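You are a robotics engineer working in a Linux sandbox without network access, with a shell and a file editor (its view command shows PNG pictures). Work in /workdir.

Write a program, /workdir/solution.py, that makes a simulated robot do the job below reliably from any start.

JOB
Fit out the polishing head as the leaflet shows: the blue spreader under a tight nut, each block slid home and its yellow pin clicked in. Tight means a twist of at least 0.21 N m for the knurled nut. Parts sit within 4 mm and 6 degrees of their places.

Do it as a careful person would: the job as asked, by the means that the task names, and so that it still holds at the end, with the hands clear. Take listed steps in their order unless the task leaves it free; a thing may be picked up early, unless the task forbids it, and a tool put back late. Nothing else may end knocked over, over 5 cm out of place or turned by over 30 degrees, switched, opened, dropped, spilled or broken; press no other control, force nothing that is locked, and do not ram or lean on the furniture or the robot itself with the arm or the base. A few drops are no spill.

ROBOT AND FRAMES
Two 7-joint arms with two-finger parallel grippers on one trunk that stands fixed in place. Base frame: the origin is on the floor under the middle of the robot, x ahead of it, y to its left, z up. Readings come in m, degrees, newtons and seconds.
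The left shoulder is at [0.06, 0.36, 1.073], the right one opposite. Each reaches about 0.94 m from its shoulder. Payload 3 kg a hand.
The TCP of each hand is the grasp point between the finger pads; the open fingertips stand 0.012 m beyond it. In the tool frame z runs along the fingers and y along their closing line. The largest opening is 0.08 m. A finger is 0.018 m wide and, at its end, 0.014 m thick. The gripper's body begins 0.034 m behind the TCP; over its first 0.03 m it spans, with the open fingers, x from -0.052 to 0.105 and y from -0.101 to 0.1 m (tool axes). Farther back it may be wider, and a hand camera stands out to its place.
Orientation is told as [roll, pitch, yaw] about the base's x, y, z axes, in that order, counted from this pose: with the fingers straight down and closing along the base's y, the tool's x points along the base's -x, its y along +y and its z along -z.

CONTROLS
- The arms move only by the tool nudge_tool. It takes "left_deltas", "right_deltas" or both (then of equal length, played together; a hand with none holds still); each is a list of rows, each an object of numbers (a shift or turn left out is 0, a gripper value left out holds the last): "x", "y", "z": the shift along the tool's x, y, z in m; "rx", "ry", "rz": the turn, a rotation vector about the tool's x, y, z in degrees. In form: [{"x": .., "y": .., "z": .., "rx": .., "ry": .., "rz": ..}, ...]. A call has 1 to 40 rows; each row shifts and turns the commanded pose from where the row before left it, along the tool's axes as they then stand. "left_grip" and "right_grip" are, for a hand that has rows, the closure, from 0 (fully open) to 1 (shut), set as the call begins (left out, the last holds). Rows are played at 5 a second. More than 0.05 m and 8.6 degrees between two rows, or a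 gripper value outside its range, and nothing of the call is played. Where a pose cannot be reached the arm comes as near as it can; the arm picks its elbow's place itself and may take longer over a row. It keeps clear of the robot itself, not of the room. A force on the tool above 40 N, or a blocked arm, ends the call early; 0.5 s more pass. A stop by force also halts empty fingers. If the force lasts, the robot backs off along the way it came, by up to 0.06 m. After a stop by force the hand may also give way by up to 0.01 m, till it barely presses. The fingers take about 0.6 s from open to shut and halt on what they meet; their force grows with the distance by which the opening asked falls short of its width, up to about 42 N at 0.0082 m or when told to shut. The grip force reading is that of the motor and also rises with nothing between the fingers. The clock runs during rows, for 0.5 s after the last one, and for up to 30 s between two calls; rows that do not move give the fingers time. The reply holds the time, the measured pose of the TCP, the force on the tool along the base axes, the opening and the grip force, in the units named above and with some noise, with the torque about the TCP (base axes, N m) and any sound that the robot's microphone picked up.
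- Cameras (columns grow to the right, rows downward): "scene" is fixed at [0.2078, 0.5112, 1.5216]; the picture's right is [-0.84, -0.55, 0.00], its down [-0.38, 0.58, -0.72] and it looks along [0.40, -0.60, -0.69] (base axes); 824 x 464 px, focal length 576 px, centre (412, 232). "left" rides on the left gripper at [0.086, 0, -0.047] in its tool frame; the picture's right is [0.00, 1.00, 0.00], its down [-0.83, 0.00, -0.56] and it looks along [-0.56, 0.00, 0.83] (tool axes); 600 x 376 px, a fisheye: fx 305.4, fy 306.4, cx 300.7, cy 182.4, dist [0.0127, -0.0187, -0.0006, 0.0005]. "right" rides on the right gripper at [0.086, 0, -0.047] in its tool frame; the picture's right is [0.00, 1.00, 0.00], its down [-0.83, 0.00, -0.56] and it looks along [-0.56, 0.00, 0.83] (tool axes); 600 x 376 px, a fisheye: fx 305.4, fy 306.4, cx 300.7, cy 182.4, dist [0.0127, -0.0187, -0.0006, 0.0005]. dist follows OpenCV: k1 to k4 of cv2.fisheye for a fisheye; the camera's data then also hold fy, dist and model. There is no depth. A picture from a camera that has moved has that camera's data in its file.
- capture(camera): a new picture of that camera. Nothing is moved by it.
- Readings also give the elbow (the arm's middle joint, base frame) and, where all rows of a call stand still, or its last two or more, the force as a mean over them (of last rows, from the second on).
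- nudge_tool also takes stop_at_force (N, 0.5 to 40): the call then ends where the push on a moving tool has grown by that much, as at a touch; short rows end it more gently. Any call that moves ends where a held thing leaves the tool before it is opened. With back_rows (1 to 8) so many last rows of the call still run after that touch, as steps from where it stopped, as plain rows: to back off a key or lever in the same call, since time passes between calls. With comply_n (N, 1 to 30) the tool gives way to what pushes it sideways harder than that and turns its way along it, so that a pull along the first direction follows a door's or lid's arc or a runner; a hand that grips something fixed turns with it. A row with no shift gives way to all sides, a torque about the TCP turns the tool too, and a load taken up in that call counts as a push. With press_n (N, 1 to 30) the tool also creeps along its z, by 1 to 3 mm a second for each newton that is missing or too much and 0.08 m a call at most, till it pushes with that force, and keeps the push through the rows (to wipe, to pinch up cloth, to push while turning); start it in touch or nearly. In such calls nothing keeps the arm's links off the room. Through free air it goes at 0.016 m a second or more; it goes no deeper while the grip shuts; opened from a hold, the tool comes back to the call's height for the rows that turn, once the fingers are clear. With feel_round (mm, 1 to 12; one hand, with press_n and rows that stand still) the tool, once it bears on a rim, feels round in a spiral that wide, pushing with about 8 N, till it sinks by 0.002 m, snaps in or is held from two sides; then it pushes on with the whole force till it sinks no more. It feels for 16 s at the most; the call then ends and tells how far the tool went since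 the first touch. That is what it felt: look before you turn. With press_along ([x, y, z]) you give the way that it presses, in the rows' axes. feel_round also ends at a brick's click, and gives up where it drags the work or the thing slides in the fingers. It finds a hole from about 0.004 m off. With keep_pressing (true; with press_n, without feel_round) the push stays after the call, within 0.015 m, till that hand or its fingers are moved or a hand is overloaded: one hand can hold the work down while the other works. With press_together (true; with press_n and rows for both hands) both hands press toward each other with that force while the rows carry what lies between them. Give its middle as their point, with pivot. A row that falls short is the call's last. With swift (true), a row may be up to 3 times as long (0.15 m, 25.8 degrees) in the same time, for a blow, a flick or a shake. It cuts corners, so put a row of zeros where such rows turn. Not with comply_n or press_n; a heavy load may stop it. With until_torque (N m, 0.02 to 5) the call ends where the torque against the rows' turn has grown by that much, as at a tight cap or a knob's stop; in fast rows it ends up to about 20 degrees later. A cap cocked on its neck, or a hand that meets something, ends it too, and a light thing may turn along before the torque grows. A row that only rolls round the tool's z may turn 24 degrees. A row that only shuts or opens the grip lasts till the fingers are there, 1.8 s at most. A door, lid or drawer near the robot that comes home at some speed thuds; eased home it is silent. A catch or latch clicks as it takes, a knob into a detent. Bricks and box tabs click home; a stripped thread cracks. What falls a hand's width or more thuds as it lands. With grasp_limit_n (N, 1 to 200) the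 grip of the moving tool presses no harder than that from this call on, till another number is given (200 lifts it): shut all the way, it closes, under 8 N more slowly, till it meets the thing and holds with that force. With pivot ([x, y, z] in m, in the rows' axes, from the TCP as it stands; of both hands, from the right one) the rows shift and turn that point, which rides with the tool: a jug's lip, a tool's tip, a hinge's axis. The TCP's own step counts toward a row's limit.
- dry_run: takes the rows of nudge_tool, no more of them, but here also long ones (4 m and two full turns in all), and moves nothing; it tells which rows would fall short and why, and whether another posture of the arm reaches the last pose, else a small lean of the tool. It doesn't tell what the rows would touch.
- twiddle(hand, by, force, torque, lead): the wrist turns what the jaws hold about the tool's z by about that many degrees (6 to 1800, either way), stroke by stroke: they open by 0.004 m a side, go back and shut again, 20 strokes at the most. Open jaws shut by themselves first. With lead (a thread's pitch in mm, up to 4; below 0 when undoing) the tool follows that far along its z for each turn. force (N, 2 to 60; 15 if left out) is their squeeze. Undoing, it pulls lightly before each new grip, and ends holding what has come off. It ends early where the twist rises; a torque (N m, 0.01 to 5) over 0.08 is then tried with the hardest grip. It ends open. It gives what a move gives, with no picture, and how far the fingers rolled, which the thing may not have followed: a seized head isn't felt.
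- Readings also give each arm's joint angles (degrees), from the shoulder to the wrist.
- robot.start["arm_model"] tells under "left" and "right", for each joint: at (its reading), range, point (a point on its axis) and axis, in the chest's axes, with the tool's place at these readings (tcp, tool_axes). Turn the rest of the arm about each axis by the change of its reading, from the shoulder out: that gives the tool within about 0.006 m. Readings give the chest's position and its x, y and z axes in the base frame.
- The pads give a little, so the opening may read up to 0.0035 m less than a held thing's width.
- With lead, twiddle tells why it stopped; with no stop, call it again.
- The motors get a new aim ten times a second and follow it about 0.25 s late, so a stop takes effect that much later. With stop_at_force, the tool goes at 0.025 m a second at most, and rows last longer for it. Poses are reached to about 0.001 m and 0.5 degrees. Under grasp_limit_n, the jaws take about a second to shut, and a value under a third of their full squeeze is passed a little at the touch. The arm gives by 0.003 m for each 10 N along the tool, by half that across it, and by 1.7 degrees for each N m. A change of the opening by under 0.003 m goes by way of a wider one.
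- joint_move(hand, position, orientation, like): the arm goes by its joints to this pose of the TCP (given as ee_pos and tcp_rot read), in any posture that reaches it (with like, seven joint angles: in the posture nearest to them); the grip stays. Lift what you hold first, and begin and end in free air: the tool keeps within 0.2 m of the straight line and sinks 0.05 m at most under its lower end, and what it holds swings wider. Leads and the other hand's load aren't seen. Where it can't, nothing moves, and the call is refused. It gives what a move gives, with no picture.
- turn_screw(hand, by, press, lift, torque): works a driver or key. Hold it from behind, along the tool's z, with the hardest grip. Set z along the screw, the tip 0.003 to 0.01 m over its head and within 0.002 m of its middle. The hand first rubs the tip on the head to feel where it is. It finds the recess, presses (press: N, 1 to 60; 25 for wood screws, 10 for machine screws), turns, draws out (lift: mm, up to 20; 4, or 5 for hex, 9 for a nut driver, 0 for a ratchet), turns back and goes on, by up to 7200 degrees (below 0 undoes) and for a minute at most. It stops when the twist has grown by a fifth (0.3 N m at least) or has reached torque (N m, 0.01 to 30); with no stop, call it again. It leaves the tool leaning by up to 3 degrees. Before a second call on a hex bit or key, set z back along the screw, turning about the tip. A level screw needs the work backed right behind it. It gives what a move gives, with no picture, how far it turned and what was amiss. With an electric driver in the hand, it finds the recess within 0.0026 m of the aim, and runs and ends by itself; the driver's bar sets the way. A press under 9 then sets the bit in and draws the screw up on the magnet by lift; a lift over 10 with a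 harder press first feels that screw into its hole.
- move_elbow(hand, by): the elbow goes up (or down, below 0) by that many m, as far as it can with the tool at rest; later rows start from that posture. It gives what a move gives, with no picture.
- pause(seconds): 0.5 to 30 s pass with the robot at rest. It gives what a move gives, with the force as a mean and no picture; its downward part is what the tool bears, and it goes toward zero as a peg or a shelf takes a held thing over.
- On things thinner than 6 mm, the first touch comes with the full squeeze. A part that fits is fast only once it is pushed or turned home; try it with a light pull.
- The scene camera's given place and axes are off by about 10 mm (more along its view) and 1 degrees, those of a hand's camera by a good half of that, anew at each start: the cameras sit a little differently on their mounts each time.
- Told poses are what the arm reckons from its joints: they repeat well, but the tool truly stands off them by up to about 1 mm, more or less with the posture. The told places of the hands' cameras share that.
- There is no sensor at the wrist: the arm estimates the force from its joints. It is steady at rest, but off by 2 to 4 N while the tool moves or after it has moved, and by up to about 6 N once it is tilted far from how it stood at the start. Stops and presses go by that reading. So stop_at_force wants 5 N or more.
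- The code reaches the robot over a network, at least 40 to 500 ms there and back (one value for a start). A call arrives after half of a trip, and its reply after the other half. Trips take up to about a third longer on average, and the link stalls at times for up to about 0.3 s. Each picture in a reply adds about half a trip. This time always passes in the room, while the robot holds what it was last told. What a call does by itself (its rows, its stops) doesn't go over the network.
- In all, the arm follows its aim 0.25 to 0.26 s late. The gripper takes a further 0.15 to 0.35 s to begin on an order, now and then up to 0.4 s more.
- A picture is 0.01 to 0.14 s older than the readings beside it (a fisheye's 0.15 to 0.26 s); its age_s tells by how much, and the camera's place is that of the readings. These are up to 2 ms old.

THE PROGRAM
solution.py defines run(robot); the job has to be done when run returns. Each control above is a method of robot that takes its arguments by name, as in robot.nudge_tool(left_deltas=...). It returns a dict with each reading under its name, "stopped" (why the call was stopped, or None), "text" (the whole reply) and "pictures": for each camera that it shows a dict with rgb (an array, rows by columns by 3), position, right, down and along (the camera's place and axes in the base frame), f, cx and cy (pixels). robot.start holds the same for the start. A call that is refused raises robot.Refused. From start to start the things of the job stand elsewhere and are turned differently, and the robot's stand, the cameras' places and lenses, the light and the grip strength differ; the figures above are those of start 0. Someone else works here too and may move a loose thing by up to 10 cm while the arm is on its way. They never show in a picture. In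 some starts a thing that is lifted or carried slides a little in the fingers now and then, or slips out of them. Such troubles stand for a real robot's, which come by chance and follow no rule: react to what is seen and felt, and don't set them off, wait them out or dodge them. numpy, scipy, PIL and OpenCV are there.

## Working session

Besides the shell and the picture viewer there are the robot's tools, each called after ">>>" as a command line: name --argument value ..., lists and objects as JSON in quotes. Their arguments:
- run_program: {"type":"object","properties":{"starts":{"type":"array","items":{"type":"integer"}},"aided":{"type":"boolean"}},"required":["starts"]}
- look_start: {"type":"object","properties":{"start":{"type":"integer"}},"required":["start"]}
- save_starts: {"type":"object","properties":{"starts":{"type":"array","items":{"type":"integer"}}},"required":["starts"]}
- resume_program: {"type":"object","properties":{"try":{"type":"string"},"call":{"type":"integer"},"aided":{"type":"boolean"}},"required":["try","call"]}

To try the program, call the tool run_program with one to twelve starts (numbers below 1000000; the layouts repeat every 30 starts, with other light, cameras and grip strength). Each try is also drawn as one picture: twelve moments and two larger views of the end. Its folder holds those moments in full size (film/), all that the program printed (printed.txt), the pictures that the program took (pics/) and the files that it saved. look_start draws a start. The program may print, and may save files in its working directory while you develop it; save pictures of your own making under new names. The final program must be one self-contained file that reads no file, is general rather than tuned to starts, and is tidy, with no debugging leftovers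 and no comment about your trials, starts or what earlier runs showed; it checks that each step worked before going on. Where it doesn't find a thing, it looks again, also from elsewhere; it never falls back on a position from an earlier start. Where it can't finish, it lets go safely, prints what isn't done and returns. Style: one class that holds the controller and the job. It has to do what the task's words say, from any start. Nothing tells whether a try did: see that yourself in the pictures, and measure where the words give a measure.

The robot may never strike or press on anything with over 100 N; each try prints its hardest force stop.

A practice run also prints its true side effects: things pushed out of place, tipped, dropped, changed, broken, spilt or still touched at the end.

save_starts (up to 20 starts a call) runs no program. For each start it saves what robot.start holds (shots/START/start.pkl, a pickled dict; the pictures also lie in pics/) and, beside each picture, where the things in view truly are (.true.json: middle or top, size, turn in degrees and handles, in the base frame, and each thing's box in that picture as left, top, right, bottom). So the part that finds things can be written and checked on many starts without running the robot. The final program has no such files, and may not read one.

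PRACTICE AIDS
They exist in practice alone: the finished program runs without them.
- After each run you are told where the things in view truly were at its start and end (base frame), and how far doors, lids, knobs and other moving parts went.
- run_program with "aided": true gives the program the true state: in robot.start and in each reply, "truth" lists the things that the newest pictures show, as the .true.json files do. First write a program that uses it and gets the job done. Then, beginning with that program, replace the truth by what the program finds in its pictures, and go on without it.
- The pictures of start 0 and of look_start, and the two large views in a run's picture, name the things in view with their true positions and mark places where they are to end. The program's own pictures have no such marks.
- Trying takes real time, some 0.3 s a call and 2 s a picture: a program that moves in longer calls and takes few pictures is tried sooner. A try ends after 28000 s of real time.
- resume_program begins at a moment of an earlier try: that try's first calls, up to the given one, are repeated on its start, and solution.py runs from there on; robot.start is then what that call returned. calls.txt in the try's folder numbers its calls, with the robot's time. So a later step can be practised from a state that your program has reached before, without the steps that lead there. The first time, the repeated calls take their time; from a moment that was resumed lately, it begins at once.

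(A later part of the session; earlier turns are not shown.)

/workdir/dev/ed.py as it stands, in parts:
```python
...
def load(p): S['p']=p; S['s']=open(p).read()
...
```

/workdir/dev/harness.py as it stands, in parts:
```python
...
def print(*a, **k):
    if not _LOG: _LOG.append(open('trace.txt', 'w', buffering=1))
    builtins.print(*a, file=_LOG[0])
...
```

```bash
cd /workdir/dev; sed -n 1,480p part2.py
```

```text
class HeadFitter:
    """The controller and the job."""

    def __init__(self, robot):
        self.robot = robot
        self.state = robot.start
        self.arm = {hand: self.read_arm(hand) for hand in HANDS}
        self.mount = {camera: np.zeros(6) for camera in robot.start["pictures"]}
        self.neutral = {}
        self.bench = BENCH_Z
        self.head, self.slot_yaw = None, 0.0
        self.head_for = {}
        self.loose, self.fitted = [], []
        self.clutter = set()
        self.firm_ground = []
        self.aim = {}
        self.held = None
        self.failed, self.ratings = [], {}
        self.unsettled, self.last_seen = set(), None

    # ---- moving

    def read_arm(self, hand):
        model = self.robot.start["arm_model"][hand]
        points, fingers = np.array(model["point"]), np.array(model["tool_axes"])[2]
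        wrist_to_tcp = np.array(model["tcp"]) - points[5]
        length = wrist_to_tcp @ fingers
        shoulder = np.array(self.robot.start["chest position"]) + points[1]
        forearm = points[5] - points[3]
        return Record(shoulder=shoulder, upper=np.linalg.norm(points[3] - points[1]), fore=np.linalg.norm(forearm),
                      crook=np.arccos(abs(forearm @ model["axis"][4]) / np.linalg.norm(forearm)),
                      length=length, offset=np.linalg.norm(wrist_to_tcp - length * fingers),
                      roll_range=model["range"][6],
                      rest=shoulder + ([0.33, 0.0, -0.02] if hand == "right" else [0.30, 0.26, -0.02]))

    def azimuth(self, hand, point):
        return bearing(point - self.arm[hand].shoulder)

    def middle_yaw(self, hand, point):
        """The yaw at a point that leaves the wrist as much room to turn one way as the other."""
        return self.azimuth(hand, point) - SIDE[hand] * np.mean(self.arm[hand].roll_range)

    def slack(self, hand, tcp, yaw, lean):
        """How much farther the arm could stretch at a pose; below zero it cannot take the pose well."""
        arm, axes = self.arm[hand], tool_axes(yaw, lean)
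        to_flange = tcp - arm.length * axes[:, 2] - arm.shoulder
        free_roll = SIDE[hand] * (bearing(to_flange) - yaw)
        roll = free_roll + wrap(bearing([-to_flange @ axes[:, 0], SIDE[hand] * to_flange @ axes[:, 1]]) - free_roll)
        allowed = np.clip(roll, arm.roll_range[0] + 4, arm.roll_range[1] - 4)
        if abs(roll - allowed) > 12:
            return -1.0
        a = np.radians(allowed)
        wrist = to_flange - arm.offset * (SIDE[hand] * np.sin(a) * axes[:, 1] - np.cos(a) * axes[:, 0])
        distance = np.linalg.norm(wrist)
        cosine = (arm.fore ** 2 + distance ** 2 - arm.upper ** 2) / (2 * arm.fore * distance)
        forearm_dip = np.arcsin(-wrist[2] / distance) + np.arccos(min(cosine, 1.0)) + arm.crook
        fingers_dip = np.arctan2(-axes[2, 2], axes[:, 2] @ heading(bearing(wrist)))
        if distance < 0.28 or np.degrees(fingers_dip - forearm_dip) < 12:
            return -1.0
        return arm.upper + arm.fore - distance

    def tcp(self, hand):
        return np.array(self.state[hand + "_ee_pos"], float)

    def axes(self, hand):
        roll, pitch, yaw = self.state[hand + "_tcp_rot"]
        return tool_axes(yaw, pitch, roll)

    def pose(self, hand):
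        """The measured pose, its yaw counted on through full turns of the wrist."""
        _, lean, yaw = self.state[hand + "_tcp_rot"]
        swing, bend, roll = self.state[hand + "_joint angles"][4:]
        expected = self.azimuth(hand, self.tcp(hand)) - SIDE[hand] * (roll + swing * np.cos(np.radians(bend)))
        return self.tcp(hand), expected + wrap(yaw - expected), lean

    def rows_through(self, hand, poses, step, turn):
        """Rows for nudge_tool that lead through the given poses."""
        last, axes = self.pose(hand), self.axes(hand)
        here, rows = last[0], []
        aim = self.aim.get(hand)
        if aim is not None and np.linalg.norm(aim[0] - here) < 0.002:
            # Rows shift the commanded pose, which lies between the last aim and the measured pose.
            here = (here + aim[0]) / 2
            axes = Rotation.from_matrix([axes, tool_axes(*aim[1:])]).mean().as_matrix()
        for pose in poses:
            swing = np.hypot(pose[1] - last[1], pose[2] - last[2])
            count = int(max(1, np.ceil(np.linalg.norm(pose[0] - last[0]) / step), np.ceil(swing / turn)))
            for share in np.arange(1, count + 1) / count:
                there, yaw, lean = (a + share * (b - a) for a, b in zip(last, pose))
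                new_axes = tool_axes(yaw, lean)
                values = [*((there - here) @ axes), *Rotation.from_matrix(axes.T @ new_axes).as_rotvec(degrees=True)]
                rows.append(dict(zip(("x", "y", "z", "rx", "ry", "rz"), map(float, values))))
                here, axes = there, new_axes
            last = pose
        return rows

    def play(self, hand, rows, opening=None, **options):
        """Plays rows; tells whether they ran to their end."""
        if any(rows) or "press_n" in options:
            self.aim[hand] = None
        if opening is not None:
            options[hand + "_grip"] = float(np.clip(1 - opening / 0.08, 0, 1))
        for first in range(0, len(rows), 40):
            self.state = self.robot.nudge_tool(**{hand + "_deltas": rows[first:first + 40]}, **options)
            if self.state["stopped"]:
                return False
        return True

    def move(self, hand, *poses, step=0.045, turn=7.5, rest=0, **options):
        reached = self.play(hand, self.rows_through(hand, poses, step, turn) + [{}] * rest, **options)
        if reached:
            self.aim[hand] = poses[-1]
        return reached

    def glide(self, hand, *poses, **options):
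        """A move that should meet nothing."""
        if not self.move(hand, *poses, rest=1, **options):
            raise RuntimeError(f"the {hand} arm was stopped: {self.state['stopped']}")

    def settle(self, hand, pose):
        """Brings the tool exactly to a pose nearby, unless it meets something."""
        for _ in range(3):
            if np.linalg.norm(self.tcp(hand) - pose[0]) < 0.0007 or not self.feel(hand, pose, force=10.0, step=0.006):
                break
        turn = Rotation.from_matrix(self.axes(hand).T @ tool_axes(*pose[1:])).magnitude()
        if np.linalg.norm(self.tcp(hand) - pose[0]) > 0.004 or np.degrees(turn) > 5:
            raise RuntimeError(f"the {hand} arm falls short of its aim")

    def feel(self, hand, pose, force=6.0, step=0.003):
        """Moves until the pose is reached or something is met; tells whether it was reached."""
        return self.move(hand, pose, step=step, rest=1, stop_at_force=force)

    def grip(self, hand, opening):
        self.play(hand, [{}] * 2, opening=opening)

    def rise(self, hand, height):
        self.glide(hand, raised(self.pose(hand), height), step=0.012)

    def travel(self, hand, tcp, yaw, lean, **options):
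        """Goes to a pose over the top of the work, turning the wrist where the arm has room to."""
        here, yaw0, lean0 = self.pose(hand)
        depth = max(-(hand_points(0.08)[:, :3] @ tool_axes(0, tilt)[2]).min() for tilt in (lean0, lean))
        first, last = (np.array([p[0], p[1], max(p[2], self.bench + CARRY_HEIGHT + depth)]) for p in (here, tcp))
        poses = [(first, yaw0, lean0)] if first[2] > here[2] else []
        shoulder = self.arm[hand].shoulder
        for share in np.linspace(0, 1, 7)[1:-1]:
            point, way, tilt = (a + share * (b - a) for a, b in zip((first, yaw0, lean0), (last, yaw, lean)))
            while self.slack(hand, point, way, tilt) < 0 < tilt - 5 and flat_distance(point, shoulder) < 0.75:
                tilt -= 5
            while -1 < self.slack(hand, point, way, tilt) < 0.02:
                point = point + 0.005 * heading(bearing(shoulder - point))
            poses.append((point, way, tilt))
        poses.append((last, yaw, lean))
        if last[2] > tcp[2]:
            poses.append((tcp, yaw, lean))
        self.glide(hand, *poses, **options)

    def swing(self, hand, tcp, axes, like):
        """Goes to a pose by the joints, in the posture nearest to the given one."""
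        angles = Rotation.from_matrix(axes * [-1.0, 1.0, -1.0]).as_euler("xyz", degrees=True)
        self.state = self.robot.joint_move(hand=hand, position=tcp.tolist(), orientation=angles.tolist(), like=like)

    def park(self, hand):
        """Takes a hand out of the other arm's way, into a posture with the elbow up."""
        place = self.arm[hand].rest
        if np.linalg.norm(self.tcp(hand) - place) < 0.02:
            return
        yaw = self.azimuth(hand, place)
        tcp, way, lean = self.pose(hand)
        if tcp[2] < self.bench + 0.2:
            inward = 0.03 * heading(bearing(self.arm[hand].shoulder - tcp)) * (self.slack(hand, tcp, way, lean) < 0.05)
            self.travel(hand, np.r_[(tcp + inward)[:2], self.bench + 0.2], way, lean)
        try:
            self.swing(hand, place, tool_axes(yaw, 0.0), [SIDE[hand] * yaw, -25.0, 0.0, 148.0, 0.0, 58.0, 0.0])
        except self.robot.Refused:
            self.travel(hand, place, yaw, 0.0)

    def use(self, hand):
        """Clears the way for a hand."""
        self.park(OTHER[hand])

    # ---- seeing

    def look(self, hand):
        """A picture from a hand's camera, taken once the arm has come to rest."""
        self.state = self.robot.pause(seconds=0.5)
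        picture = self.robot.capture(camera=hand)["pictures"][hand]
        if hand not in self.neutral:
            self.neutral[hand] = np.median(log_colours(picture["rgb"])[:FINGER_ROW], axis=(0, 1))
        return make_view(picture, self.mount[hand], self.neutral[hand])

    def among(self, view, thing=None):
        """The view with all that may hide a thing in it."""
        return changed(view, blockers=self.columns(self.others(thing) if thing else self.fitted))

    def stand(self, hand, target, turn, lean, distance):
        """The pose from which a hand's camera looks at a point."""
        yaw = self.azimuth(hand, target) + SIDE[hand] * turn
        return target - tool_axes(yaw, lean) @ (CAMERA + distance * np.array([-0.5, 0.0, 0.866])), yaw, lean

    def look_at(self, hand, target, turn, lean, distance):
        """Takes a picture of a point with open fingers, or from as near to it as the arm reaches."""
        self.use(hand)
        tcp, yaw, lean = self.stand(hand, target, turn, lean, distance)
        shoulder = self.arm[hand].shoulder
        way = heading(bearing(shoulder - target)) * np.sign(flat_distance(tcp, shoulder) - 0.55)
        for _ in range(20):
            if self.slack(hand, tcp, yaw, lean) < 0.04:
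                tcp = tcp + 0.01 * way
        self.travel(hand, tcp, yaw, lean, opening=0.08)
        return self.look(hand)

    def look_down(self, target):
        """Takes a wide picture of a point with the nearer hand, as nearly from above as that reaches."""
        hand = self.nearer_hand(target)
        lean = next((lean for lean in range(20, -15, -5)
                     if self.slack(hand, *self.stand(hand, target, 0, lean, 0.26)) > 0.04), -15)
        return self.look_at(hand, target, 0, lean, 0.26)

    def nearer_hand(self, point):
        return min(HANDS, key=lambda hand: flat_distance(point, self.arm[hand].shoulder))

    def find_head(self):
        """Finds the head roughly by the pattern of its rails."""
        xs, ys, yaws = np.arange(0.1, 1.1, 0.003), np.arange(-0.6, 0.6, 0.003), np.arange(0.0, 90.0, 6.0)
        z = self.bench + DISC_HEIGHT + RAIL_TOP / 2
        scores = [match_head(make_view(picture, self.mount[camera], 0.0), xs, ys, z, yaws)
                  for camera, picture in self.robot.start["pictures"].items()]
        stands = [("right", 0.50, -0.15, 15.0), ("right", 0.58, -0.20, 0.0), ("right", 0.42, -0.25, 25.0),
                  ("left", 0.50, 0.15, 15.0), ("left", 0.58, 0.30, 0.0), ("left", 0.42, 0.20, 25.0)]
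        for hand, x, y, lean in stands:
            self.use(hand)
            self.travel(hand, np.array([x, y, self.bench + 0.32]), 0.0, lean)
            scores.append(match_head(self.look(hand), xs, ys, z, yaws))
            best = np.max(scores, axis=0)
            k, i, j = np.unravel_index(np.argmax(best), best.shape)
            if best[k, i, j] > 0.6:
                self.head, self.slot_yaw = np.array([xs[i], ys[j], self.bench + DISC_HEIGHT]), yaws[k]
                self.neutral.clear()
                return
        raise RuntimeError("the polishing head was not found")

    def calibrate(self, hand):
        """Measures the head, and how the hand's camera sits on its mount, from the four pin holes."""
        views, fit = [], np.r_[self.head, self.slot_yaw, self.mount[hand]]
        start = fit.copy()
        spread = np.array([0.02, 0.02, 0.0002 if self.head_for else 0.001, 5.0, *[0.005] * 3, *[0.012] * 3])

        def misfit(x):
            holes = hole_places(x[:3], x[3])
            errors = [project(remounted(view, x[4:]), holes[k]) - pixel for view, k, pixel in marks]
            return np.concatenate([*errors, 0.3 * (x - start) / spread])

        stands = [(0, 25, 0.26), (-70, 0, 0.19), (10, 0, 0.16), (90, 10, 0.19), (170, 8, 0.19),
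                  (130, 15, 0.24), (45, 25, 0.22)]
        for count, stand in enumerate(stands, 1):
            views.append(self.look_at(hand, fit[:3], *stand))
            for reach in (0.02, 0.004):
                marks = []
                for view in views:
                    view = remounted(view, fit[4:])
                    for k, guess in enumerate(hole_places(fit[:3], fit[3])):
                        hole = find_hole(view, guess, HOLE_RADIUS, reach)
                        if hole is not None:
                            marks.append((view, k, project(view, hole)))
                result = least_squares(misfit, fit, loss="cauchy" if reach < 0.01 else "soft_l1", x_scale=spread)
                fit = result.x
            good = np.sum(np.hypot(*result.fun[:2 * len(marks)].reshape(-1, 2).T) < 1.0)
            if count >= 5 and good >= 13:
                break
        if good < 9:
            raise RuntimeError(f"the {hand} camera could not make out the holes of the head")
        if not self.head_for:
            self.head, self.slot_yaw, self.bench = fit[:3], fit[3], fit[2] - DISC_HEIGHT
        self.mount[hand], self.head_for[hand] = fit[4:], fit[:3]
        for view in views:
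            self.take_stock(remounted(view, fit[4:]))

    def head_error(self, hand, view, near):
        """How far the head lies from its noted place for this arm as it now stands, by the holes in view."""
        errors, weights = [self.head_for[hand] - self.head], [0.3]
        for guess in hole_places(self.head, self.slot_yaw):
            hole = find_hole(view, guess, HOLE_RADIUS, 0.003)
            if hole is not None and flat_distance(hole, guess) < 0.003:
                errors.append(hole - guess)
                weights.append(3.0 if flat_distance(hole, near) < 0.01 else 0.5)
        return np.average(errors, axis=0, weights=weights) * [1, 1, 0]

    def in_work_area(self, point):
        x, y, _ = point - self.head
        return -0.4 < x < LEAFLET_FOOT and -0.26 < y < 0.6

    def is_astray(self, thing):
        """Whether a thing is anywhere but upright on the bench, or in the rack if it is a pin."""
        return bool(thing.tilt) or abs(thing.place[2] - self.bench - KINDS[thing.name].rest) > 0.003

    def take_stock(self, view):
        """Notes the loose things and the low clutter that a view shows around the head."""
        self.forget(*[old for old in self.loose if is_gone(self.among(view, old), old)])
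        for thing in detect(self.among(view), self.bench):
            if not self.in_work_area(thing.place) or flat_distance(thing.place, self.head) < DISC_RADIUS:
                continue
            same = [old for old in self.loose if flat_distance(old.place, thing.place) < 0.02
                    and (old.name == "rack") == (thing.name == "rack")]
            if any(map(self.is_astray, same)) or (thing.name in self.unsettled and not same):
                continue
            if all(thing.score / thing.range > old.score / old.range or thing.range < 0.22 for old in same):
                self.forget(*same)
                self.loose.append(thing)
        rows, columns = np.nonzero(cv2.erode(view.masks["salmon"], np.ones((3, 3))) > 0.7)
        points = cast(view, np.c_[columns, rows], self.bench + 0.005)
        steep = np.hypot(*(points - view.origin)[:, :2].T) < view.origin[2] - self.bench
        self.clutter.update(map(tuple, np.round(points[steep, :2] / 0.006).astype(int)))

    def forget(self, *things):
        self.loose = [old for old in self.loose if not any(old is thing for thing in things)]

    def others(self, thing):
        return [other for other in self.loose + self.fitted if not is_same(other, thing)]

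    def missing(self):
        """The kinds of which a part has been neither fitted nor found."""
        return lacking(self.loose + self.fitted)

    def examine(self, view, name, spot):
        """Looks from three more sides at a spot that a view shows, and notes the part if it lies there."""
        def merit(pose):
            rays = np.array([eye_of(pose)] + [other.origin for other in views]) - spot
            rays /= np.linalg.norm(rays, axis=1)[:, None]
            return np.arccos(min((rays[1:] @ rays[0]).max(), 1.0)) - 1.5 * self.hidden(pose, guess, view.blockers)

        hand, views = self.nearer_hand(spot), [view]
        guess = part(name, spot - KINDS[name].hull.mean(0) + 0.005 * UP)
        stands = [self.stand(hand, spot, turn, lean, 0.2) for turn, lean in product(range(-60, 181, 40), (-10, 5, 22))]
        stands = [pose for pose in stands
                  if self.slack(hand, *pose) > 0.03 and self.clearance(pose, 0.08, view.blockers) > 0.02]
        self.use(hand)
        for _ in range(min(3, len(stands))):
            self.travel(hand, *max(stands, key=merit), opening=0.08)
            views.append(changed(self.look(hand), blockers=view.blockers))
        thing = locate(views, name, spot, self.bench)
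        if thing.score > 0.55 and not any(is_same(thing, other) for other in self.loose + self.fitted):
            self.loose.append(thing)

    def survey(self):
        """Looks over the bench from one place after another until all parts are known.

        Parts of an unsettled kind may have fallen and lie anyhow, so each is examined from several sides.
        """
        def take_in(view):
            self.take_stock(view)
            view = changed(view, blockers=self.columns(self.loose + self.fitted))
            for name in self.unsettled:
                for spot in traces(view, name, self.loose + self.fitted, self.bench):
                    if name in self.missing() and self.in_work_area(spot) and seen.count(nearest(spot)) < 2:
                        seen.append(nearest(spot))
                        self.examine(view, name, spot)

        def nearest(spot):
            return next((old for old in seen if flat_distance(old, spot) < 0.02), tuple(spot))

        seen = []
        stands = [("left", -0.10, 0.26, 0.32), ("left", -0.01, 0.14, 0.22), ("right", -0.12, -0.02, 0.30),
                  ("right", 0.0, -0.14, 0.22), ("left", -0.06, 0.44, 0.26), ("left", -0.16, 0.12, 0.22),
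                  ("right", -0.18, -0.10, 0.22), ("left", 0.06, 0.14, 0.18)]
        if self.last_seen is not None:
            around = [self.last_seen, *(self.head + [x, y, 0.0] for x, y in ((-0.15, 0.0), (0.04, 0.1), (0.04, -0.1)))]
            for target in sorted(around, key=lambda point: flat_distance(point, self.last_seen)):
                if self.missing():
                    take_in(self.look_down(np.r_[target[:2], self.bench + 0.03]))
        for hand, x, y, distance in stands:
            if self.missing():
                take_in(self.look_at(hand, self.head + [x, y, -DISC_HEIGHT], 0, 20, distance))

    # ---- planning

    def columns(self, things, clutter=()):
        """The head, some things and the clutter, as upright columns."""
        x, y, z = self.head
        rows = [(x, y, 0, DISC_RADIUS, DISC_RADIUS, DISC_RADIUS, z), (x, y, 0, 0.005, 0.005, 0.005, z + STUD_TOP),
                (x, y, self.slot_yaw, HUB_HALF, HUB_HALF, 0, z + HUB_TOP)]
        for yaw, side in product(self.slot_yaw + 90.0 * np.arange(4), (-0.5, 0.5)):
            middle = self.head + turned(yaw) @ [(RAIL_START + RAIL_END) / 2, side * (RAIL_INNER + RAIL_OUTER), 0]
            rows.append((*middle[:2], yaw, (RAIL_END - RAIL_START) / 2, (RAIL_OUTER - RAIL_INNER) / 2, 0, z + RAIL_TOP))
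        for thing in things:
            rows += columns_of(thing)
        rows += [(0.006 * i, 0.006 * j, 0, 0.008, 0.008, 0.008, self.bench + 0.01) for i, j in clutter]
        return np.array(rows)

    def clearance(self, pose, opening, columns):
        """The least room around the hand at a pose."""
        tcp, yaw, lean = pose
        shape = hand_points(round(opening, 3))
        points = tcp + shape[:, :3] @ tool_axes(yaw, lean).T
        points[:, 2] -= shape[:, 3]
        if points[:, 2].min() < self.bench:
            return -1.0
        reach = np.where(columns[:, 6] > points[shape[:, 3] > 0, 2].min() - 0.01, 0.13, 0.06)
        near = np.hypot(*(columns[:, :2] - tcp[:2]).T) - columns[:, 3] < reach
        # Heights are known much better than places, so room underneath counts four times.
        room = gaps(points * [1, 1, 4], columns[near] * [1, 1, 1, 1, 1, 1, 4]).min(1, initial=1.0) - shape[:, 3]
        to_leaflet = (self.head - points + [LEAFLET_FOOT, 0, -DISC_HEIGHT]) @ turned(pitch=LEAFLET_SLOPE)[:, 0]
        return min(room.min(), to_leaflet.min())

    def hidden(self, pose, thing, columns):
        """The share of a thing that the hand's camera cannot see at a pose."""
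        return 1 - in_sight(eye_of(pose), hull_of(thing), columns).mean()

    def best_yaw(self, hand, grasp, spot, columns):
        """The least cost of holding a part at a spot, which is a thing or a seat, and the tool's yaw for that."""
        best, is_seat = (np.inf, None), hasattr(spot, "entry")
        if flat_distance(spot.place, self.arm[OTHER[hand]].rest) < 0.27:
            return best
        middle, favourite = self.middle_yaw(hand, spot.place), self.azimuth(hand, spot.place)
        if is_seat and spot.final and spot.name == "nut":
            favourite = middle + NUT_STROKE / 2
        stops = [changed(spot, place=place) for place in (spot.entry if is_seat else [spot.place])]
        sweep = 0.0 if is_seat else grasp.sweep
        plays = [0.006] if is_seat else np.linspace(0.012, 0.08 - grasp.width, 3) if sweep else [0.012]
        turns = [(grasp.turn, grasp.width)] if spot.tilt % 180 else KINDS[spot.name].turns
        for turn, width in turns:
            yaw = middle + wrap(spot.yaw + turn - middle)
            poses = [holding(grasp, stop, yaw, sweep) for stop in stops]
            slack = min(self.slack(hand, *pose) for pose in poses)
            if width != grasp.width or slack < 0.004:
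                continue
            cost = 40 * (1 - ramp(slack, 0, 0.035)) ** 2 + 0.02 * abs(yaw - favourite)
            cost += 30 * sum(tried == hand and flat_distance(place, spot.place) < 0.01 and abs(way - yaw) < 25
                             for tried, place, way in self.failed)
            if is_seat and spot.final:
                cost += 3 + 3 * np.cos(np.radians(turn)) * (spot.name in ("block", "pin"))
            if cost >= best[0]:
                continue
            room = min(self.clearance(pose, width + play, columns) for pose, play in product(poses, plays))
            if room > (0.0 if is_seat and spot.name != "pin" else -0.004):
                cost += 40 * (1 - min(room / 0.006, 1.0)) ** 2
                if not is_seat and cost < best[0]:
                    cost += 30 * self.hidden(raised(poses[0], HOVER), spot, columns) ** 2
                best = min(best, (cost, yaw), key=lambda pair: pair[0])
        return best

    def plan(self, things, seat, without=None, limit=np.inf):
        """The best way of taking one of the things and setting it on a seat with one hand, or None.

        Where the things stand for a later state of a known thing, that one is left out of the picture.
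        """
        def rated(spot, columns, *more):
            key = (hand, grasp.lean, grasp.offset, grasp.width, grasp.turn, *spot.place, spot.yaw, spot.tilt, *more)
            if key not in self.ratings:
                self.ratings[key] = self.best_yaw(hand, grasp, spot, columns)
            return self.ratings[key]

        best = None
        at_seat = self.columns(self.others(without) if without else self.loose + self.fitted, self.clutter)
        for thing in things:
            at_thing = self.columns(self.others(without or thing), self.clutter)
            for grasp, hand in product(grasps(thing, seat), HANDS):
                cost = grasp.cost + 3 * (np.linalg.norm(self.tcp(hand) - self.arm[hand].rest) < 0.02)
                if cost >= limit or (thing.tilt and cost + rated(thing, at_thing, grasp.sweep)[0] >= limit):
                    continue
                placing, place_yaw = rated(seat, at_seat)
                if cost + placing < limit:
                    picking, pick_yaw = rated(thing, at_thing, grasp.sweep)
                    if cost + placing + picking < limit:
                        limit = cost + placing + picking
                        best = changed(grasp, hand=hand, cost=limit, thing=thing, seat=seat,
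                                       pick_yaw=pick_yaw, place_yaw=place_yaw)
        return best

    def bench_seats(self, thing, tilt, count=12):
        """Free places on the bench for a thing at a tilt, the roomiest and handiest first."""
        shape = changed(thing, tilt=tilt, spin=thing.spin * bool(tilt))
        low, high = extent_of(shape)
        ground = cv2.convexHull(np.array(self.firm_ground, np.float32))
        spots = level_grid(np.arange(-0.3, 0.0, 0.02), np.arange(-0.2, 0.45, 0.02), 0.0).reshape(-1, 3)
        spots = np.array([p for p in spots + self.head - DISC_HEIGHT * UP
                          if cv2.pointPolygonTest(ground, (float(p[0]), float(p[1])), True) > -0.005])
        room = gaps(spots, self.columns(self.others(thing), self.clutter)).min(1) - np.hypot(*(high - low)[:2]) / 2
        handiness = np.minimum(room, 0.075 if tilt else 0.035) - 0.1 * np.hypot(spots[:, 0] - 0.55, spots[:, 1])
        best = [i for i in np.argsort(-handiness) if room[i] > 0.005][:count]
```

```bash
cd /workdir/dev; sed -n 480,951p part2.py
```

```text
        best = [i for i in np.argsort(-handiness) if room[i] > 0.005][:count]
        yaws = range(0, 360, 45) if tilt % 180 else range(0, 180, 45) if thing.name == "block" else [0]
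        return [stopover(shape, spots[i] - turned(yaw) @ np.r_[(low + high)[:2] / 2, low[2]], yaw)
                for i, yaw in product(best, yaws)]

    def disc_seats(self, pin):
        """Places between the slots, where the hand can lean far enough out over the rim to stand a fallen pin up."""
        return [stopover(changed(pin, tilt=0), self.head + 0.085 * heading(way), way + 180)
                for way in self.slot_yaw + np.arange(45.0, 360.0, 90.0)]

    def plan_among(self, thing, seats, without=None, limit=np.inf):
        """The best way of taking a thing to any of the seats, or None."""
        best = None
        for seat in seats:
            best = self.plan([thing], seat, without, best.cost - 10 if best else limit) or best
        return best

    def plan_by_bench(self, thing, tilts, seats, known, limit):
        """The first move of a way to one of the seats, with a stop on the bench for each of the tilts, or None."""
        if not tilts:
            return self.plan_among(thing, seats, known, limit)
        for stop in self.bench_seats(known, tilts[0]):
            first = self.plan([thing], stop, known, limit)
            if first and self.plan_by_bench(at_rest(stop), tilts[1:], seats, known, limit):
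                return first
        return None

    def routes(self, thing, seats):
        """The ways back for a thing that has gone astray, the shortest first: the tilts of its stops, and its goals."""
        if under := [seat for seat in seats if is_on(thing, seat)]:
            return [((), under)]
        if is_overturned(thing):
            return [((), self.bench_seats(thing, thing.tilt))]
        if thing.name == "pin" and not thing.tilt:
            return [((), seats)]
        goals = seats + (self.disc_seats(thing) if thing.name == "pin" else [])
        if thing.name == "pin" and thing.tilt == 90:
            return [((), goals)] * int(middle_of(thing)[2] < self.bench + 0.012) + [((90,), goals)]
        falls_right = at_rest(thing).tilt == at_rest(changed(thing, tilt=righted(thing))).tilt
        return [((righted(thing),), goals), ((thing.tilt,) if falls_right else (thing.tilt, righted(thing)), goals)]

    def plan_for(self, seats):
        """The next move towards the open seats of a kind. What has gone astray is cleared up first."""
        things, self.ratings = [thing for thing in self.loose if thing.name == seats[0].name], {}
        for thing in filter(self.is_astray, things):
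            for limit, (tilts, goals) in product((60, np.inf), self.routes(thing, seats)):
                if plan := self.plan_by_bench(thing, tilts, goals, thing, limit):
                    return plan
        things = [thing for thing in things if not self.is_astray(thing)]
        best = self.plan(things, seats[0])
        for thing in things:
            if thing.name != "pin" and (best is None or best.cost > 70):
                self.ratings = {}
                if plan := self.plan_by_bench(thing, (0,), seats[:1], thing, best.cost - 20 if best else np.inf):
                    return plan
        if best is None:
            raise RuntimeError(f"no {seats[0].name} could be found and brought to its place")
        return best

    # ---- handling

    def pick(self, plan):
        """Takes the planned thing; tells whether it was still as planned for."""
        hand, thing, opening = plan.hand, plan.thing, 0.08 if plan.sweep else plan.width + 0.012
        self.last_seen = thing.place
        self.use(hand)
        pose = holding(plan, thing, plan.pick_yaw, plan.sweep)
        room = self.clearance(pose, opening, self.columns(self.others(thing)))
        hover = HOVER if self.hidden(raised(pose, HOVER), thing, self.columns(self.others(thing))) < 0.5 else 0.12
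        self.travel(hand, *raised(pose, hover), opening=opening)
        above = self.among(self.look(hand), thing)
        seen = measure([above], thing)
        self.forget(thing)
        if seen.score > 0.45:
            self.loose.append(seen)
        self.take_stock(above)
        period = 360.0 if thing.tilt else KINDS[thing.name].period
        turn = wrap(seen.yaw - thing.yaw, period) if period else 0.0
        if seen.score <= 0.45 or flat_distance(seen.place, thing.place) > 0.008 or abs(turn) > 15:
            return False
        pose = holding(plan, seen, plan.pick_yaw + turn, plan.sweep)
        if self.clearance(pose, opening, self.columns(self.others(seen))) < min(room - 0.002, 0.0):
            return False
        self.glide(hand, raised(pose, 0.035))
        self.feel(hand, raised(pose, 0.002), force=7.0, step=0.005)
        if self.tcp(hand)[2] - pose[0][2] > 0.005:
            raise RuntimeError(f"the fingers met something on their way down to the {thing.name}")
        near = self.among(self.look(hand), seen)
        if exposure(near, seen) > 0.6:
            closer = measure([above, near], seen, free_height=True)
            if closer.score < 0.3:
                raise RuntimeError(f"the {thing.name} is not between the fingers")
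            if thing.name != "pin":
                seen = changed(closer, place=np.r_[closer.place[:2], max(closer.place[2], seen.place[2])])
        self.settle(hand, holding(plan, seen, pose[1], plan.sweep))
        self.clasp(plan)
        self.forget(*[other for other in self.loose if is_same(other, seen)])
        seen.place = seen.place + plan.sweep * heading(pose[1] + 90)
        self.held, plan.thing, plan.pick_yaw = plan, seen, pose[1]
        gripped = self.look(hand)
        plan.in_hand = (seen.place - self.tcp(hand)) @ self.axes(hand) * [1, 0, 1] - [0, plan.offset[1], 0]
        plan.sag = sag(gripped, self.held_part(plan, seen, plan.pick_yaw))
        self.lift(plan)
        return True

    def clasp(self, plan):
        """Shuts the fingers gently, and firmly once they have the part between them."""
        for force, tolerance in ((12.0, 0.006), (200.0, 0.003)):
            self.play(plan.hand, [{}] * 2, opening=0.0, grasp_limit_n=force)
            if not self.holds(plan, tolerance):
                raise RuntimeError(f"the fingers missed the {plan.thing.name}")

    def holds(self, plan, tolerance=0.004):
        return abs(self.state[plan.hand + "_grip_width"] - plan.width + 0.001) < tolerance

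    def lift(self, plan):
        """Lifts the held part, first drawing it out from under the rim of the disc or the lips of the rails."""
        thing, (tcp, yaw, lean) = plan.thing, self.pose(plan.hand)
        column = np.array(columns_of(thing)[0])
        outward = heading(bearing(column[:3] - self.head))
        extent = np.abs(outward @ turned(thing.yaw))[:2] @ (column[3:5] - column[5]) + column[5]
        clear = 0.0
        if thing.place[2] < self.head[2] - 0.02 and (thing.name != "pin" or self.is_astray(thing)):
            clear, tcp = DISC_RADIUS + extent + 0.003, tcp + 0.003 * UP
        elif thing.name == "block" and thing.place[2] < self.head[2] + 0.003:
            clear = BLOCK_ENTRY
        tcp = tcp + max(0.0, clear - flat_distance(column, self.head)) * outward
        self.glide(plan.hand, (tcp, yaw, lean), (tcp + 0.02 * UP, yaw, lean), step=0.005)

    def held_part(self, plan, spot, yaw):
        """The part in the hand, while the tool is turned as it would be to hold it at a spot with that yaw."""
        place = self.tcp(plan.hand) + self.axes(plan.hand) @ plan.in_hand
        way = spot.yaw if spot.tilt else plan.thing.yaw + yaw - plan.pick_yaw
        return part(spot.name, place, way, spot.tilt, plan.thing.spin)

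    def bring(self, plan, spot, yaw, height):
        """Carries the held part to a height over a spot; gives the pose that would set it there."""
        hand = plan.hand
        pose = holding(plan, spot, yaw)
        self.travel(hand, *raised(pose, height + 0.012))
        view = self.look(hand)
        if not self.holds(plan):
            raise RuntimeError(f"the {spot.name} has left the fingers")
        slid = sag(view, self.held_part(plan, spot, yaw)) - plan.sag
        if slid > 0.004:
            plan.in_hand = plan.in_hand - slid * UP @ self.axes(hand)
        tcp = spot.place - tool_axes(*pose[1:]) @ plan.in_hand
        if flat_distance(spot.place, self.head) < DISC_RADIUS:
            tcp += self.head_error(hand, view, spot.place)
        self.settle(hand, raised((tcp, *pose[1:]), height))
        return tcp, *pose[1:]

    def press(self, hand, force, **options):
        """Pushes straight down with a force."""
        down = [float(value) for value in -UP @ self.axes(hand)]
        self.play(hand, [{}] * 5, press_n=force, press_along=down, **options)

    def release(self, plan):
        self.grip(plan.hand, plan.width + 0.006)
        self.held = None
        self.rise(plan.hand, 0.04)

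    def set_down(self, plan, spot, yaw):
        """Sets the held part on the bench, or back where it was taken from."""
        hand = plan.hand
        pose = self.bring(plan, spot, yaw, 0.016)
        self.feel(hand, raised(pose, -0.003))
        if spot.name == "pin" and not self.is_astray(spot) and self.tcp(hand)[2] - pose[0][2] > 0.006:
            self.press(hand, 8.0, feel_round=5.0)
        self.release(plan)
        self.last_seen = spot.place
        self.take_stock(self.look(hand))

    def hand_over(self, plan):
        """Has the other hand take the held part from the opposite side, and makes the plan that hand's."""
        def face(hand, tcp, lean):
            self.swing(hand, tcp, turned(roll=90 * SIDE[hand]) @ tool_axes(45.0, lean),
                       [5.0, 5.0, 20.0, 148.0, 112.0, 77.0, -65.0 - 45 * SIDE[hand]])
            if self.state["stopped"]:
                raise RuntimeError(f"the {hand} arm was stopped: {self.state['stopped']}")

        giver, taker, lean = plan.hand, OTHER[plan.hand], self.pose(plan.hand)[2]
        seats, columns = self.bench_seats(plan.thing, 0, 80), self.columns(self.loose, self.clutter)
        grasp = next(grasps(seats[0], seats[0]))
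        (_, yaw), seat = min(((self.best_yaw(taker, grasp, seat, columns), seat) for seat in seats),
                             key=lambda option: option[0][0])
        if yaw is None:
            raise RuntimeError(f"the {taker} hand has no room to set the {seat.name} down")
        self.park(giver)
        self.grip(taker, 0.07)
        face(giver, np.array([max(0.42, self.head[0] - 0.25), 0.05, self.bench + 0.28]), lean)
        place = self.tcp(giver) + self.axes(giver) @ plan.in_hand
        face(taker, place + [0.0, SIDE[giver] * 0.07, 0.0], 0.0)
        self.play(taker, [{"z": 0.005}] * 12 + [{}], stop_at_force=8.0)
        self.clasp(changed(plan, hand=taker))
        vars(plan).update(vars(grasp), hand=taker, thing=seat, seat=seat, pick_yaw=yaw, place_yaw=yaw, sag=0.0,
                          in_hand=(place - self.tcp(taker)) @ self.axes(taker) * [1, 0, 1])

    def turn_over(self, plan):
        """Rights the held part by a change of hands, and takes the hands apart again however that goes."""
        self.attempt(self.hand_over, plan)
        self.grip(OTHER[plan.hand], 0.07)
        self.play(OTHER[plan.hand], [{"z": -0.025}] * 4)
        self.use(plan.hand)
        self.park(plan.hand)

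    def fit_spreader(self, plan):
        hand = plan.hand
        pose = self.bring(plan, plan.seat, plan.place_yaw, STUD_TOP - HUB_TOP + 0.004)
        self.feel(hand, raised(pose, -0.003))
        if self.tcp(hand)[2] - pose[0][2] > 0.012:
            self.press(hand, 8.0, feel_round=4.0)
        if self.tcp(hand)[2] - pose[0][2] > 0.012:
            raise RuntimeError("the spreader did not go over the stud")
        self.release(plan)

    def roll(self, hand, angle, step, lead=0.0, shift=np.zeros(3), **options):
        """Turns the tool clockwise about its own axis, following a thread; tells how far it got."""
        before, count = self.pose(hand)[1], int(max(1, np.ceil(abs(angle) / step)))
        rows = [dict(zip("xyz", map(float, shift @ self.axes(hand))))] if shift.any() else []
        self.play(hand, rows + [{"rz": angle / count, "z": lead * angle / 360 / count}] * count, **options)
        return before - self.pose(hand)[1]

    def regrip_nut(self, plan, tcp, yaw, opening):
        """Opens the fingers, turns back to a yaw and takes the nut again."""
        hand = plan.hand
        self.grip(hand, plan.width + 0.01)
        self.held = None
        self.roll(hand, self.pose(hand)[1] - yaw, 24, shift=tcp - self.tcp(hand))
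        for _ in range(2):
            if np.linalg.norm(tcp - self.tcp(hand)) > 0.0015:
                self.roll(hand, 0.0, 24, shift=tcp - self.tcp(hand))
        self.grip(hand, opening)
        if not self.holds(plan):
            raise RuntimeError("the nut is not on the stud")

    def tighten(self, plan, tcp, yaw):
        """Turns the nut slowly with the hardest grip; tells whether it withstood the torque."""
        self.regrip_nut(plan, tcp, yaw, 0.0)
        self.roll(plan.hand, 60.0, 3, THREAD_PITCH, until_torque=NUT_TORQUE)
        withstood = "torque" in (self.state["stopped"] or "")
        if withstood:
            self.roll(plan.hand, 12.0, 3)
        return withstood

    def fit_nut(self, plan):
        hand = plan.hand
        pose = self.bring(plan, plan.seat, plan.place_yaw, THREAD_LENGTH + 0.005)
        if self.feel(hand, raised(pose, 0.003), step=0.002):
            raise RuntimeError("the nut missed the stud")
        self.play(hand, [{"z": 0.001}])
        self.wind_nut(plan, pose[0])

    def wind_nut(self, plan, axis):
        """Winds the nut down stroke by stroke, until it has twice withstood the torque."""
        hand, tcp = plan.hand, np.r_[axis[:2], plan.seat.place[2] + 0.019]
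        middle, wound, proofs = self.middle_yaw(hand, tcp), 0.0, 0
        for _ in range(16):
            stroke = self.pose(hand)[1] - middle + NUT_STROKE / 2
            wound += self.roll(hand, stroke, 20, THREAD_PITCH, until_torque=0.3)
            if self.state["stopped"] or wound * THREAD_PITCH / 360 > 0.85 * THREAD_LENGTH:
                while proofs < 2 and self.tighten(plan, tcp, middle + 30):
                    proofs += 1
            if proofs == 2:
                self.release(plan)
                return
            self.regrip_nut(plan, tcp, middle + NUT_STROKE / 2, plan.width - 0.006)
        raise RuntimeError("the nut did not come tight")

    def fit_block(self, plan):
        hand, (entry, home) = plan.hand, plan.seat.entry
        tcp, yaw, lean = self.bring(plan, changed(plan.seat, place=entry), plan.place_yaw, RAIL_TOP + 0.003)
        self.feel(hand, (tcp - 0.003 * UP, yaw, lean))
        inward = (home - entry) / np.linalg.norm(home - entry)
        for force, back in ((14.0, 0.0), (20.0, 0.004), (26.0, 0.004)):
            if back:
                self.feel(hand, (self.tcp(hand) - back * inward, yaw, lean), force=20.0)
            self.grip(hand, plan.width + 0.004)
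            self.grip(hand, 0.0)
            goal = np.r_[(tcp + home - entry)[:2], self.tcp(hand)[2] - 0.0007]
            self.feel(hand, (goal + 0.008 * inward, yaw, lean), force=force)
            short = (goal - self.tcp(hand)) @ inward
            if short < 0.003:
                break
        if short > 0.008:
            self.feel(hand, (goal + entry - home, yaw, lean), force=30.0)
            raise RuntimeError("the block did not slide home")
        self.release(plan)

    def fit_pin(self, plan):
        hand = plan.hand
        tcp, yaw, lean = self.bring(plan, plan.seat, plan.place_yaw, PIN_SHANK + 0.004)
        free = self.clearance((tcp, yaw, lean), plan.width, self.columns(self.fitted)) > 0.0005
        for shift in (0.0, 0.004, -0.004):
            pose = (tcp + shift * heading(yaw), yaw, lean)
            if shift:
                self.rise(hand, 0.005)
                self.glide(hand, raised(pose, self.tcp(hand)[2] - tcp[2]))
            self.feel(hand, raised(pose, 0.002), step=0.002)
            touch = self.tcp(hand)[2]
            self.press(hand, 20.0 if free else 8.0, feel_round=3.0)
            clicked = self.heard_click()
            if clicked or self.tcp(hand)[2] < max(touch - 0.004, tcp[2] + PIN_SHANK - 0.004):
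                self.release(plan)
                if not clicked:
                    self.press_pin(hand, plan.seat, yaw, lean)
                return
        raise RuntimeError("the pin did not find its hole")

    def press_pin(self, hand, seat, yaw, lean):
        """Presses a pin that stands in its hole home with the shut fingertips."""
        self.grip(hand, 0.0)
        fingertip = tool_axes(yaw, lean) @ [-0.009 * np.clip(lean / 10, -1, 1), 0, 0.012]
        pose = (seat.place + self.head_for[hand] - self.head + 0.036 * UP - fingertip, yaw, lean)
        self.settle(hand, raised(pose, 0.014))
        self.feel(hand, pose, step=0.002)
        self.press(hand, 28.0)
        home = self.heard_click() or self.tcp(hand)[2] < pose[0][2] + 0.002
        self.rise(hand, 0.04)
        self.grip(hand, 0.05)
        if not home:
            raise RuntimeError("the pin did not click in")

    def secure(self, plan):
        """Tightens a nut, or clicks in a pin, that is found on its seat."""
        hand, seat = plan.hand, plan.seat
        tcp, yaw, lean = holding(plan, seat, plan.place_yaw)
        self.forget(plan.thing)
        self.use(hand)
        self.travel(hand, tcp + 0.03 * UP, yaw, lean, opening=plan.width + 0.012)
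        if seat.name == "pin":
            self.press_pin(hand, seat, yaw, lean)
        elif seat.name == "nut":
            tcp = tcp + self.head_error(hand, self.look(hand), seat.place)
            self.settle(hand, (tcp + 0.003 * UP, yaw, lean))
            self.clasp(plan)
            self.wind_nut(plan, tcp)

    def heard_click(self):
        return "snap" in str(self.state.get("heard"))

    # ---- the job

    def seats(self):
        """The places on the head, in the order of the leaflet; of blocks and pins, the farthest first."""
        def seat(name, entry, place, yaw=self.slot_yaw, leans=None):
            return part(name, place, yaw, entry=entry, leans=leans, final=True)

        hub = self.head + HUB_TOP * UP
        nut = hub + 0.009 * UP
        upright = next(([0] if lean == 0 else [lean, -lean] for lean in range(0, 9) for hand in HANDS
                        if self.slack(hand, nut + 0.016 * UP, self.azimuth(hand, nut), -lean) > 0.005), [0])
        seats = [seat("spreader", [hub], hub), seat("nut", [nut], nut, leans=upright)]
        away = self.head - self.arm["right"].shoulder
        slots = sorted(self.slot_yaw + 90.0 * np.arange(4), key=lambda yaw: -away @ heading(yaw))
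        for yaw in slots:
            entry, home = (self.head + radius * heading(yaw) for radius in (BLOCK_ENTRY, BLOCK_HOME))
            seats.append(seat("block", [entry, home], home, yaw))
        for yaw in slots:
            hole = self.head + HOLE_ORBIT * heading(yaw)
            seats.append(seat("pin", [hole - 0.006 * UP], hole - PIN_SHANK * UP, yaw))
        return seats

    def attempt(self, step, *arguments):
        """Takes a step that may go wrong; tells whether it went well."""
        try:
            step(*arguments)
            return True
        except (RuntimeError, self.robot.Refused) as trouble:
            print("Trouble:", trouble)
            return False

    def put_back(self, plan):
        self.rise(plan.hand, 0.02)
        self.set_down(plan, plan.thing, plan.pick_yaw)

    def recover(self, plan):
        """Marks the pose at which a move went wrong, puts back what is still held, and takes the hand up."""
        hand, tcp = plan.hand, self.tcp(plan.hand)
        self.unsettled.add(plan.thing.name)
        self.last_seen = tcp
        if not self.held or self.holds(plan):
            poses = (hand, plan.thing.place, plan.pick_yaw), (hand, plan.seat.place, plan.place_yaw)
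            self.failed.append(min(poses, key=lambda pose: flat_distance(pose[1], tcp)))
        if self.held and self.holds(plan):
            self.attempt(self.put_back, plan)
        self.held = None
        self.grip(hand, min(0.08, self.state[hand + "_grip_width"] + 0.008))
        self.move(hand, raised(self.pose(hand), max(0.0, self.bench + 0.14 - self.tcp(hand)[2])), step=0.012)

    def shows_seated(self, hand, view, seat):
        """Whether a view shows the part on a seat."""
        view = self.among(view, seat)
        place = seat.place + self.head_error(hand, view, seat.place)
        seen = measure([view], changed(seat, place=place))
        askew = seat.name == "block" and abs(wrap(seen.yaw - seat.yaw, 180.0)) > 6
        return seen.score > 0.45 and flat_distance(seen.place, place) < 0.004 and not askew

    def is_seated(self, hand, seat):
        """Whether the part is on a seat; where the first look leaves a doubt, the hand looks from elsewhere."""
        return self.shows_seated(hand, self.look(hand), seat) or any(
            self.shows_seated(hand, self.look_at(hand, self.head, turn, lean, 0.2), seat)
            for turn, lean in ((0, 15), (90, 10), (170, 8)))

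    def carry_out(self, plan):
        """Makes a planned move, and notes the part as fitted if it is then seen on its seat."""
        fitters = {"spreader": self.fit_spreader, "nut": self.fit_nut, "block": self.fit_block, "pin": self.fit_pin}
        seat = plan.seat
        if not seat.final:
            if self.pick(plan):
                if is_overturned(plan.thing) and abs(self.pose(plan.hand)[2]) < 22:
                    self.turn_over(plan)
                self.set_down(plan, plan.seat, plan.place_yaw)
            return
        if is_on(plan.thing, seat):
            self.secure(plan)
        elif self.pick(plan):
            fitters[seat.name](plan)
        else:
            return
        if not self.is_seated(plan.hand, seat):
            raise RuntimeError(f"the {seat.name} is not in its place")
        self.fitted.append(seat)

    def fit(self, seats):
        """Fits a part on one of the open seats of its kind, starting afresh after any trouble."""
        count = len(self.fitted)
        for _ in range(12):
            self.attempt(self.survey)
            plan = self.plan_for(seats)
            if not self.attempt(self.carry_out, plan):
                self.recover(plan)
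            if len(self.fitted) > count:
                return
        raise RuntimeError(f"the {seats[0].name} could not be fitted")

    def open_seats(self, seats):
        return [seat for seat in seats if not any(seat is done for done in self.fitted)]

    def inspect(self):
        """Looks over the head from two sides and strikes out the parts that are no longer in their places."""
        for turn, lean in ((170, 8), (0, 15)):
            view = self.look_at(self.nearer_hand(self.head), self.head, turn, lean, 0.2)
            self.fitted = [seat for seat in self.fitted if not is_gone(self.among(view, seat), seat)]
        self.unsettled.update(self.missing())
        self.last_seen = self.head

    def fit_out(self):
        self.find_head()
        for hand in HANDS:
            self.calibrate(hand)
        self.survey()
        self.firm_ground = [thing.place[:2] for thing in self.loose] + [self.head[:2]]
        self.unsettled = {"pin", *self.missing()}
        seats = self.seats()
        for _ in range(3):
            while todo := self.open_seats(seats):
                self.fit([seat for seat in todo if seat.name == todo[0].name])
            self.inspect()
            if not self.open_seats(seats):
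                return

    def run(self):
        self.attempt(self.fit_out)
        for hand in sorted(HANDS, key=lambda hand: -flat_distance(self.tcp(hand), self.arm[hand].rest)):
            self.attempt(self.park, hand)
        undone = ", ".join(f"{count} x {name}" for name, count in lacking(self.fitted).items())
        print(f"Not fitted: {undone}" if undone else "The polishing head is fitted out.")


def run(robot):
    HeadFitter(robot).run()
```

```bash
cd /workdir/dev; sed -n 328,390p part1.py; grep -n "\[294\]\|\[296\]" ../runs/023_start230/trace.txt | cut -c1-1200
```

```text
def pixel_size(view, point):
    return np.linalg.norm(point - view.origin) / view.focal[0]


def log_colours(rgb):
    """For each pixel: red against green, green against blue, and brightness, as logarithms."""
    level = np.log(cv2.GaussianBlur(rgb.astype(np.float32), (0, 0), 0.8) + 6)
    return np.dstack([level[..., :2] - level[..., 1:], level.mean(2)])


def colour_masks(rgb, neutral):
    """From 0 to 1, how far each pixel has the colours of the parts, of the rack and of the stone mat."""
    red, yellow, light = np.moveaxis(log_colours(rgb) - neutral, -1, 0)
    glint = ramp(rgb[..., 0].astype(np.float32), 235, 252)
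    salmon = ramp(red - yellow, 0.08, 0.14) * ramp(red, 0.15, 0.22) * ramp(light, -0.4, -0.15)
    masks = {"blue": ramp(-yellow, 0.12, 0.3),
             "brass": ramp(yellow * (1 + 3 * glint), 0.15, 0.45),
             "yellow": ramp(yellow, 0.45, 0.75),
             "brown": ramp(red + yellow, 0.12, 0.3) * ramp(red - yellow, -0.1, -0.03) * (1 - salmon),
             "tan": ramp(yellow, 0.1, 0.26) * ramp(yellow - red, 0.02, 0.1),
             "salmon": salmon}
    return {name: mask.astype(np.float32) for name, mask in masks.items()}


def make_view(picture, mount, neutral):
    u, _, vt = np.linalg.svd(np.array([picture["right"], picture["down"], picture["along"]], float).T)
    view = Record(rgb=np.asarray(picture["rgb"]), told_axes=u @ vt,
                  told_origin=np.array(picture["position"], float),
                  centre=np.array([picture["cx"], picture["cy"]], float),
                  focal=np.array([picture["f"], picture.get("fy", picture["f"])], float),
                  dist=np.array(picture["dist"], float) if picture.get("model") == "fisheye" else None)
    view.grey = view.rgb.astype(np.float32).mean(2)
    view.masks = colour_masks(view.rgb, neutral)
    view.blockers = np.zeros((0, 7))
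    return remounted(view, mount)


def level_grid(xs, ys, z):
    return np.stack(np.broadcast_arrays(xs[:, None], ys[None, :], z), -1)


def match_head(view, xs, ys, z, yaws):
    """How well the pattern of the eight rails fits at each yaw and each place of a level grid."""
    cell = xs[1] - xs[0]
    half = int(0.072 / cell)
    pixels = project(view, level_grid(xs, ys, z))
    seen = in_frame(view, pixels).astype(np.uint8)
    red = sample(np.log(view.rgb[..., 0].astype(np.float32) + 8), pixels)
    red = np.minimum(red - cv2.GaussianBlur(red, (0, 0), 0.015 / cell), 0.3) * seen
    ticks = np.arange(-half, half + 1) * cell
    whole = cv2.erode(seen, np.ones((half, half), np.uint8))
    scores = []
    for yaw in yaws:
        local = np.abs(level_grid(ticks, ticks, 0.0) @ turned(yaw))[..., :2]
        far, near = local.max(-1), local.min(-1)
        rails = (far > RAIL_START) & (far < RAIL_END) & (near > RAIL_INNER) & (near < RAIL_OUTER)
        pattern = -cv2.GaussianBlur(rails.astype(np.float32), (0, 0), 0.003 / cell)
        scores.append(np.pad(cv2.matchTemplate(red, pattern, cv2.TM_CCOEFF_NORMED), half) * whole)
    return np.array(scores)


376:  [294] nudge l {deltas: 5, press_n: 8.0, feel_round: 3.0} t593.1 [0.8628, 0.0433, 0.7956] [1.5, 34.4, -151.1] F[1.3, -2.1, 5.2] Tz0.19 w0.015 q[22, 86, 13, 25, -49, 53, -106] e[0.35, 0.22, 1.01]  {'left hand out of reach, approached as far as the arm can': 'row 5 (row 5: the arm is stretched; short by 0.0 m and 0.0 degrees)', 'the left tool went since the first touch': [0.0011, 0.0017, -0.0037]}
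378:  [296] nudge l {deltas: 5} t596.1 [0.8629, 0.0434, 0.7959] [1.6, 34.3, -150.9] F[2.6, 1.1, 1.0] Tz0.15 w0.022 q[22, 85, 11, 28, -47, 52, -105] e[0.35, 0.22, 1.02]  {'left hand out of reach, approached as far as the arm can': 'row 1 (row 1: the arm is stretched; short by 0.007 m and 3.0 degrees)'}
```

```bash
cd /workdir/dev; cat ms.py | head -50; python3 ms.py 023 "230:48,49,50,51" 2; python3 - <<'E'
import pickle,numpy as np
L=pickle.load(open('/workdir/runs/023_start230/log.pkl','rb'))
print(type(L), len(L))
print(L.keys() if isinstance(L,dict) else (L[0].keys() if isinstance(L[0],dict) else L[0]))
E
```

```text
"""ms.py RUN "start:idx,idx start:idx" [cols] -> contact sheet over several starts"""
import sys,glob
from lib import *
ims,labels=[],[]
for item in sys.argv[2].split():
    st,ii=item.split(':'); L=pickle.load(open(f'/workdir/runs/{sys.argv[1]}_start{st}/log.pkl','rb'))
    for i in ii.split(','):
        k=int(i) if i[0]!='c' else next(j for j,e in enumerate(L) if int(e['tag'].split()[0][1:])>=int(i[1:]))
        ims.append(L[k]['pic']['rgb']); labels.append(f"s{st} #{k} {L[k]['tag']}")
sheet(ims,int(sys.argv[3]) if len(sys.argv)>3 else 3,'/workdir/v/a.png',labels)
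<class 'list'> 74
dict_keys(['tag', 'cam', 'pic', 'truth', 'state'])
```

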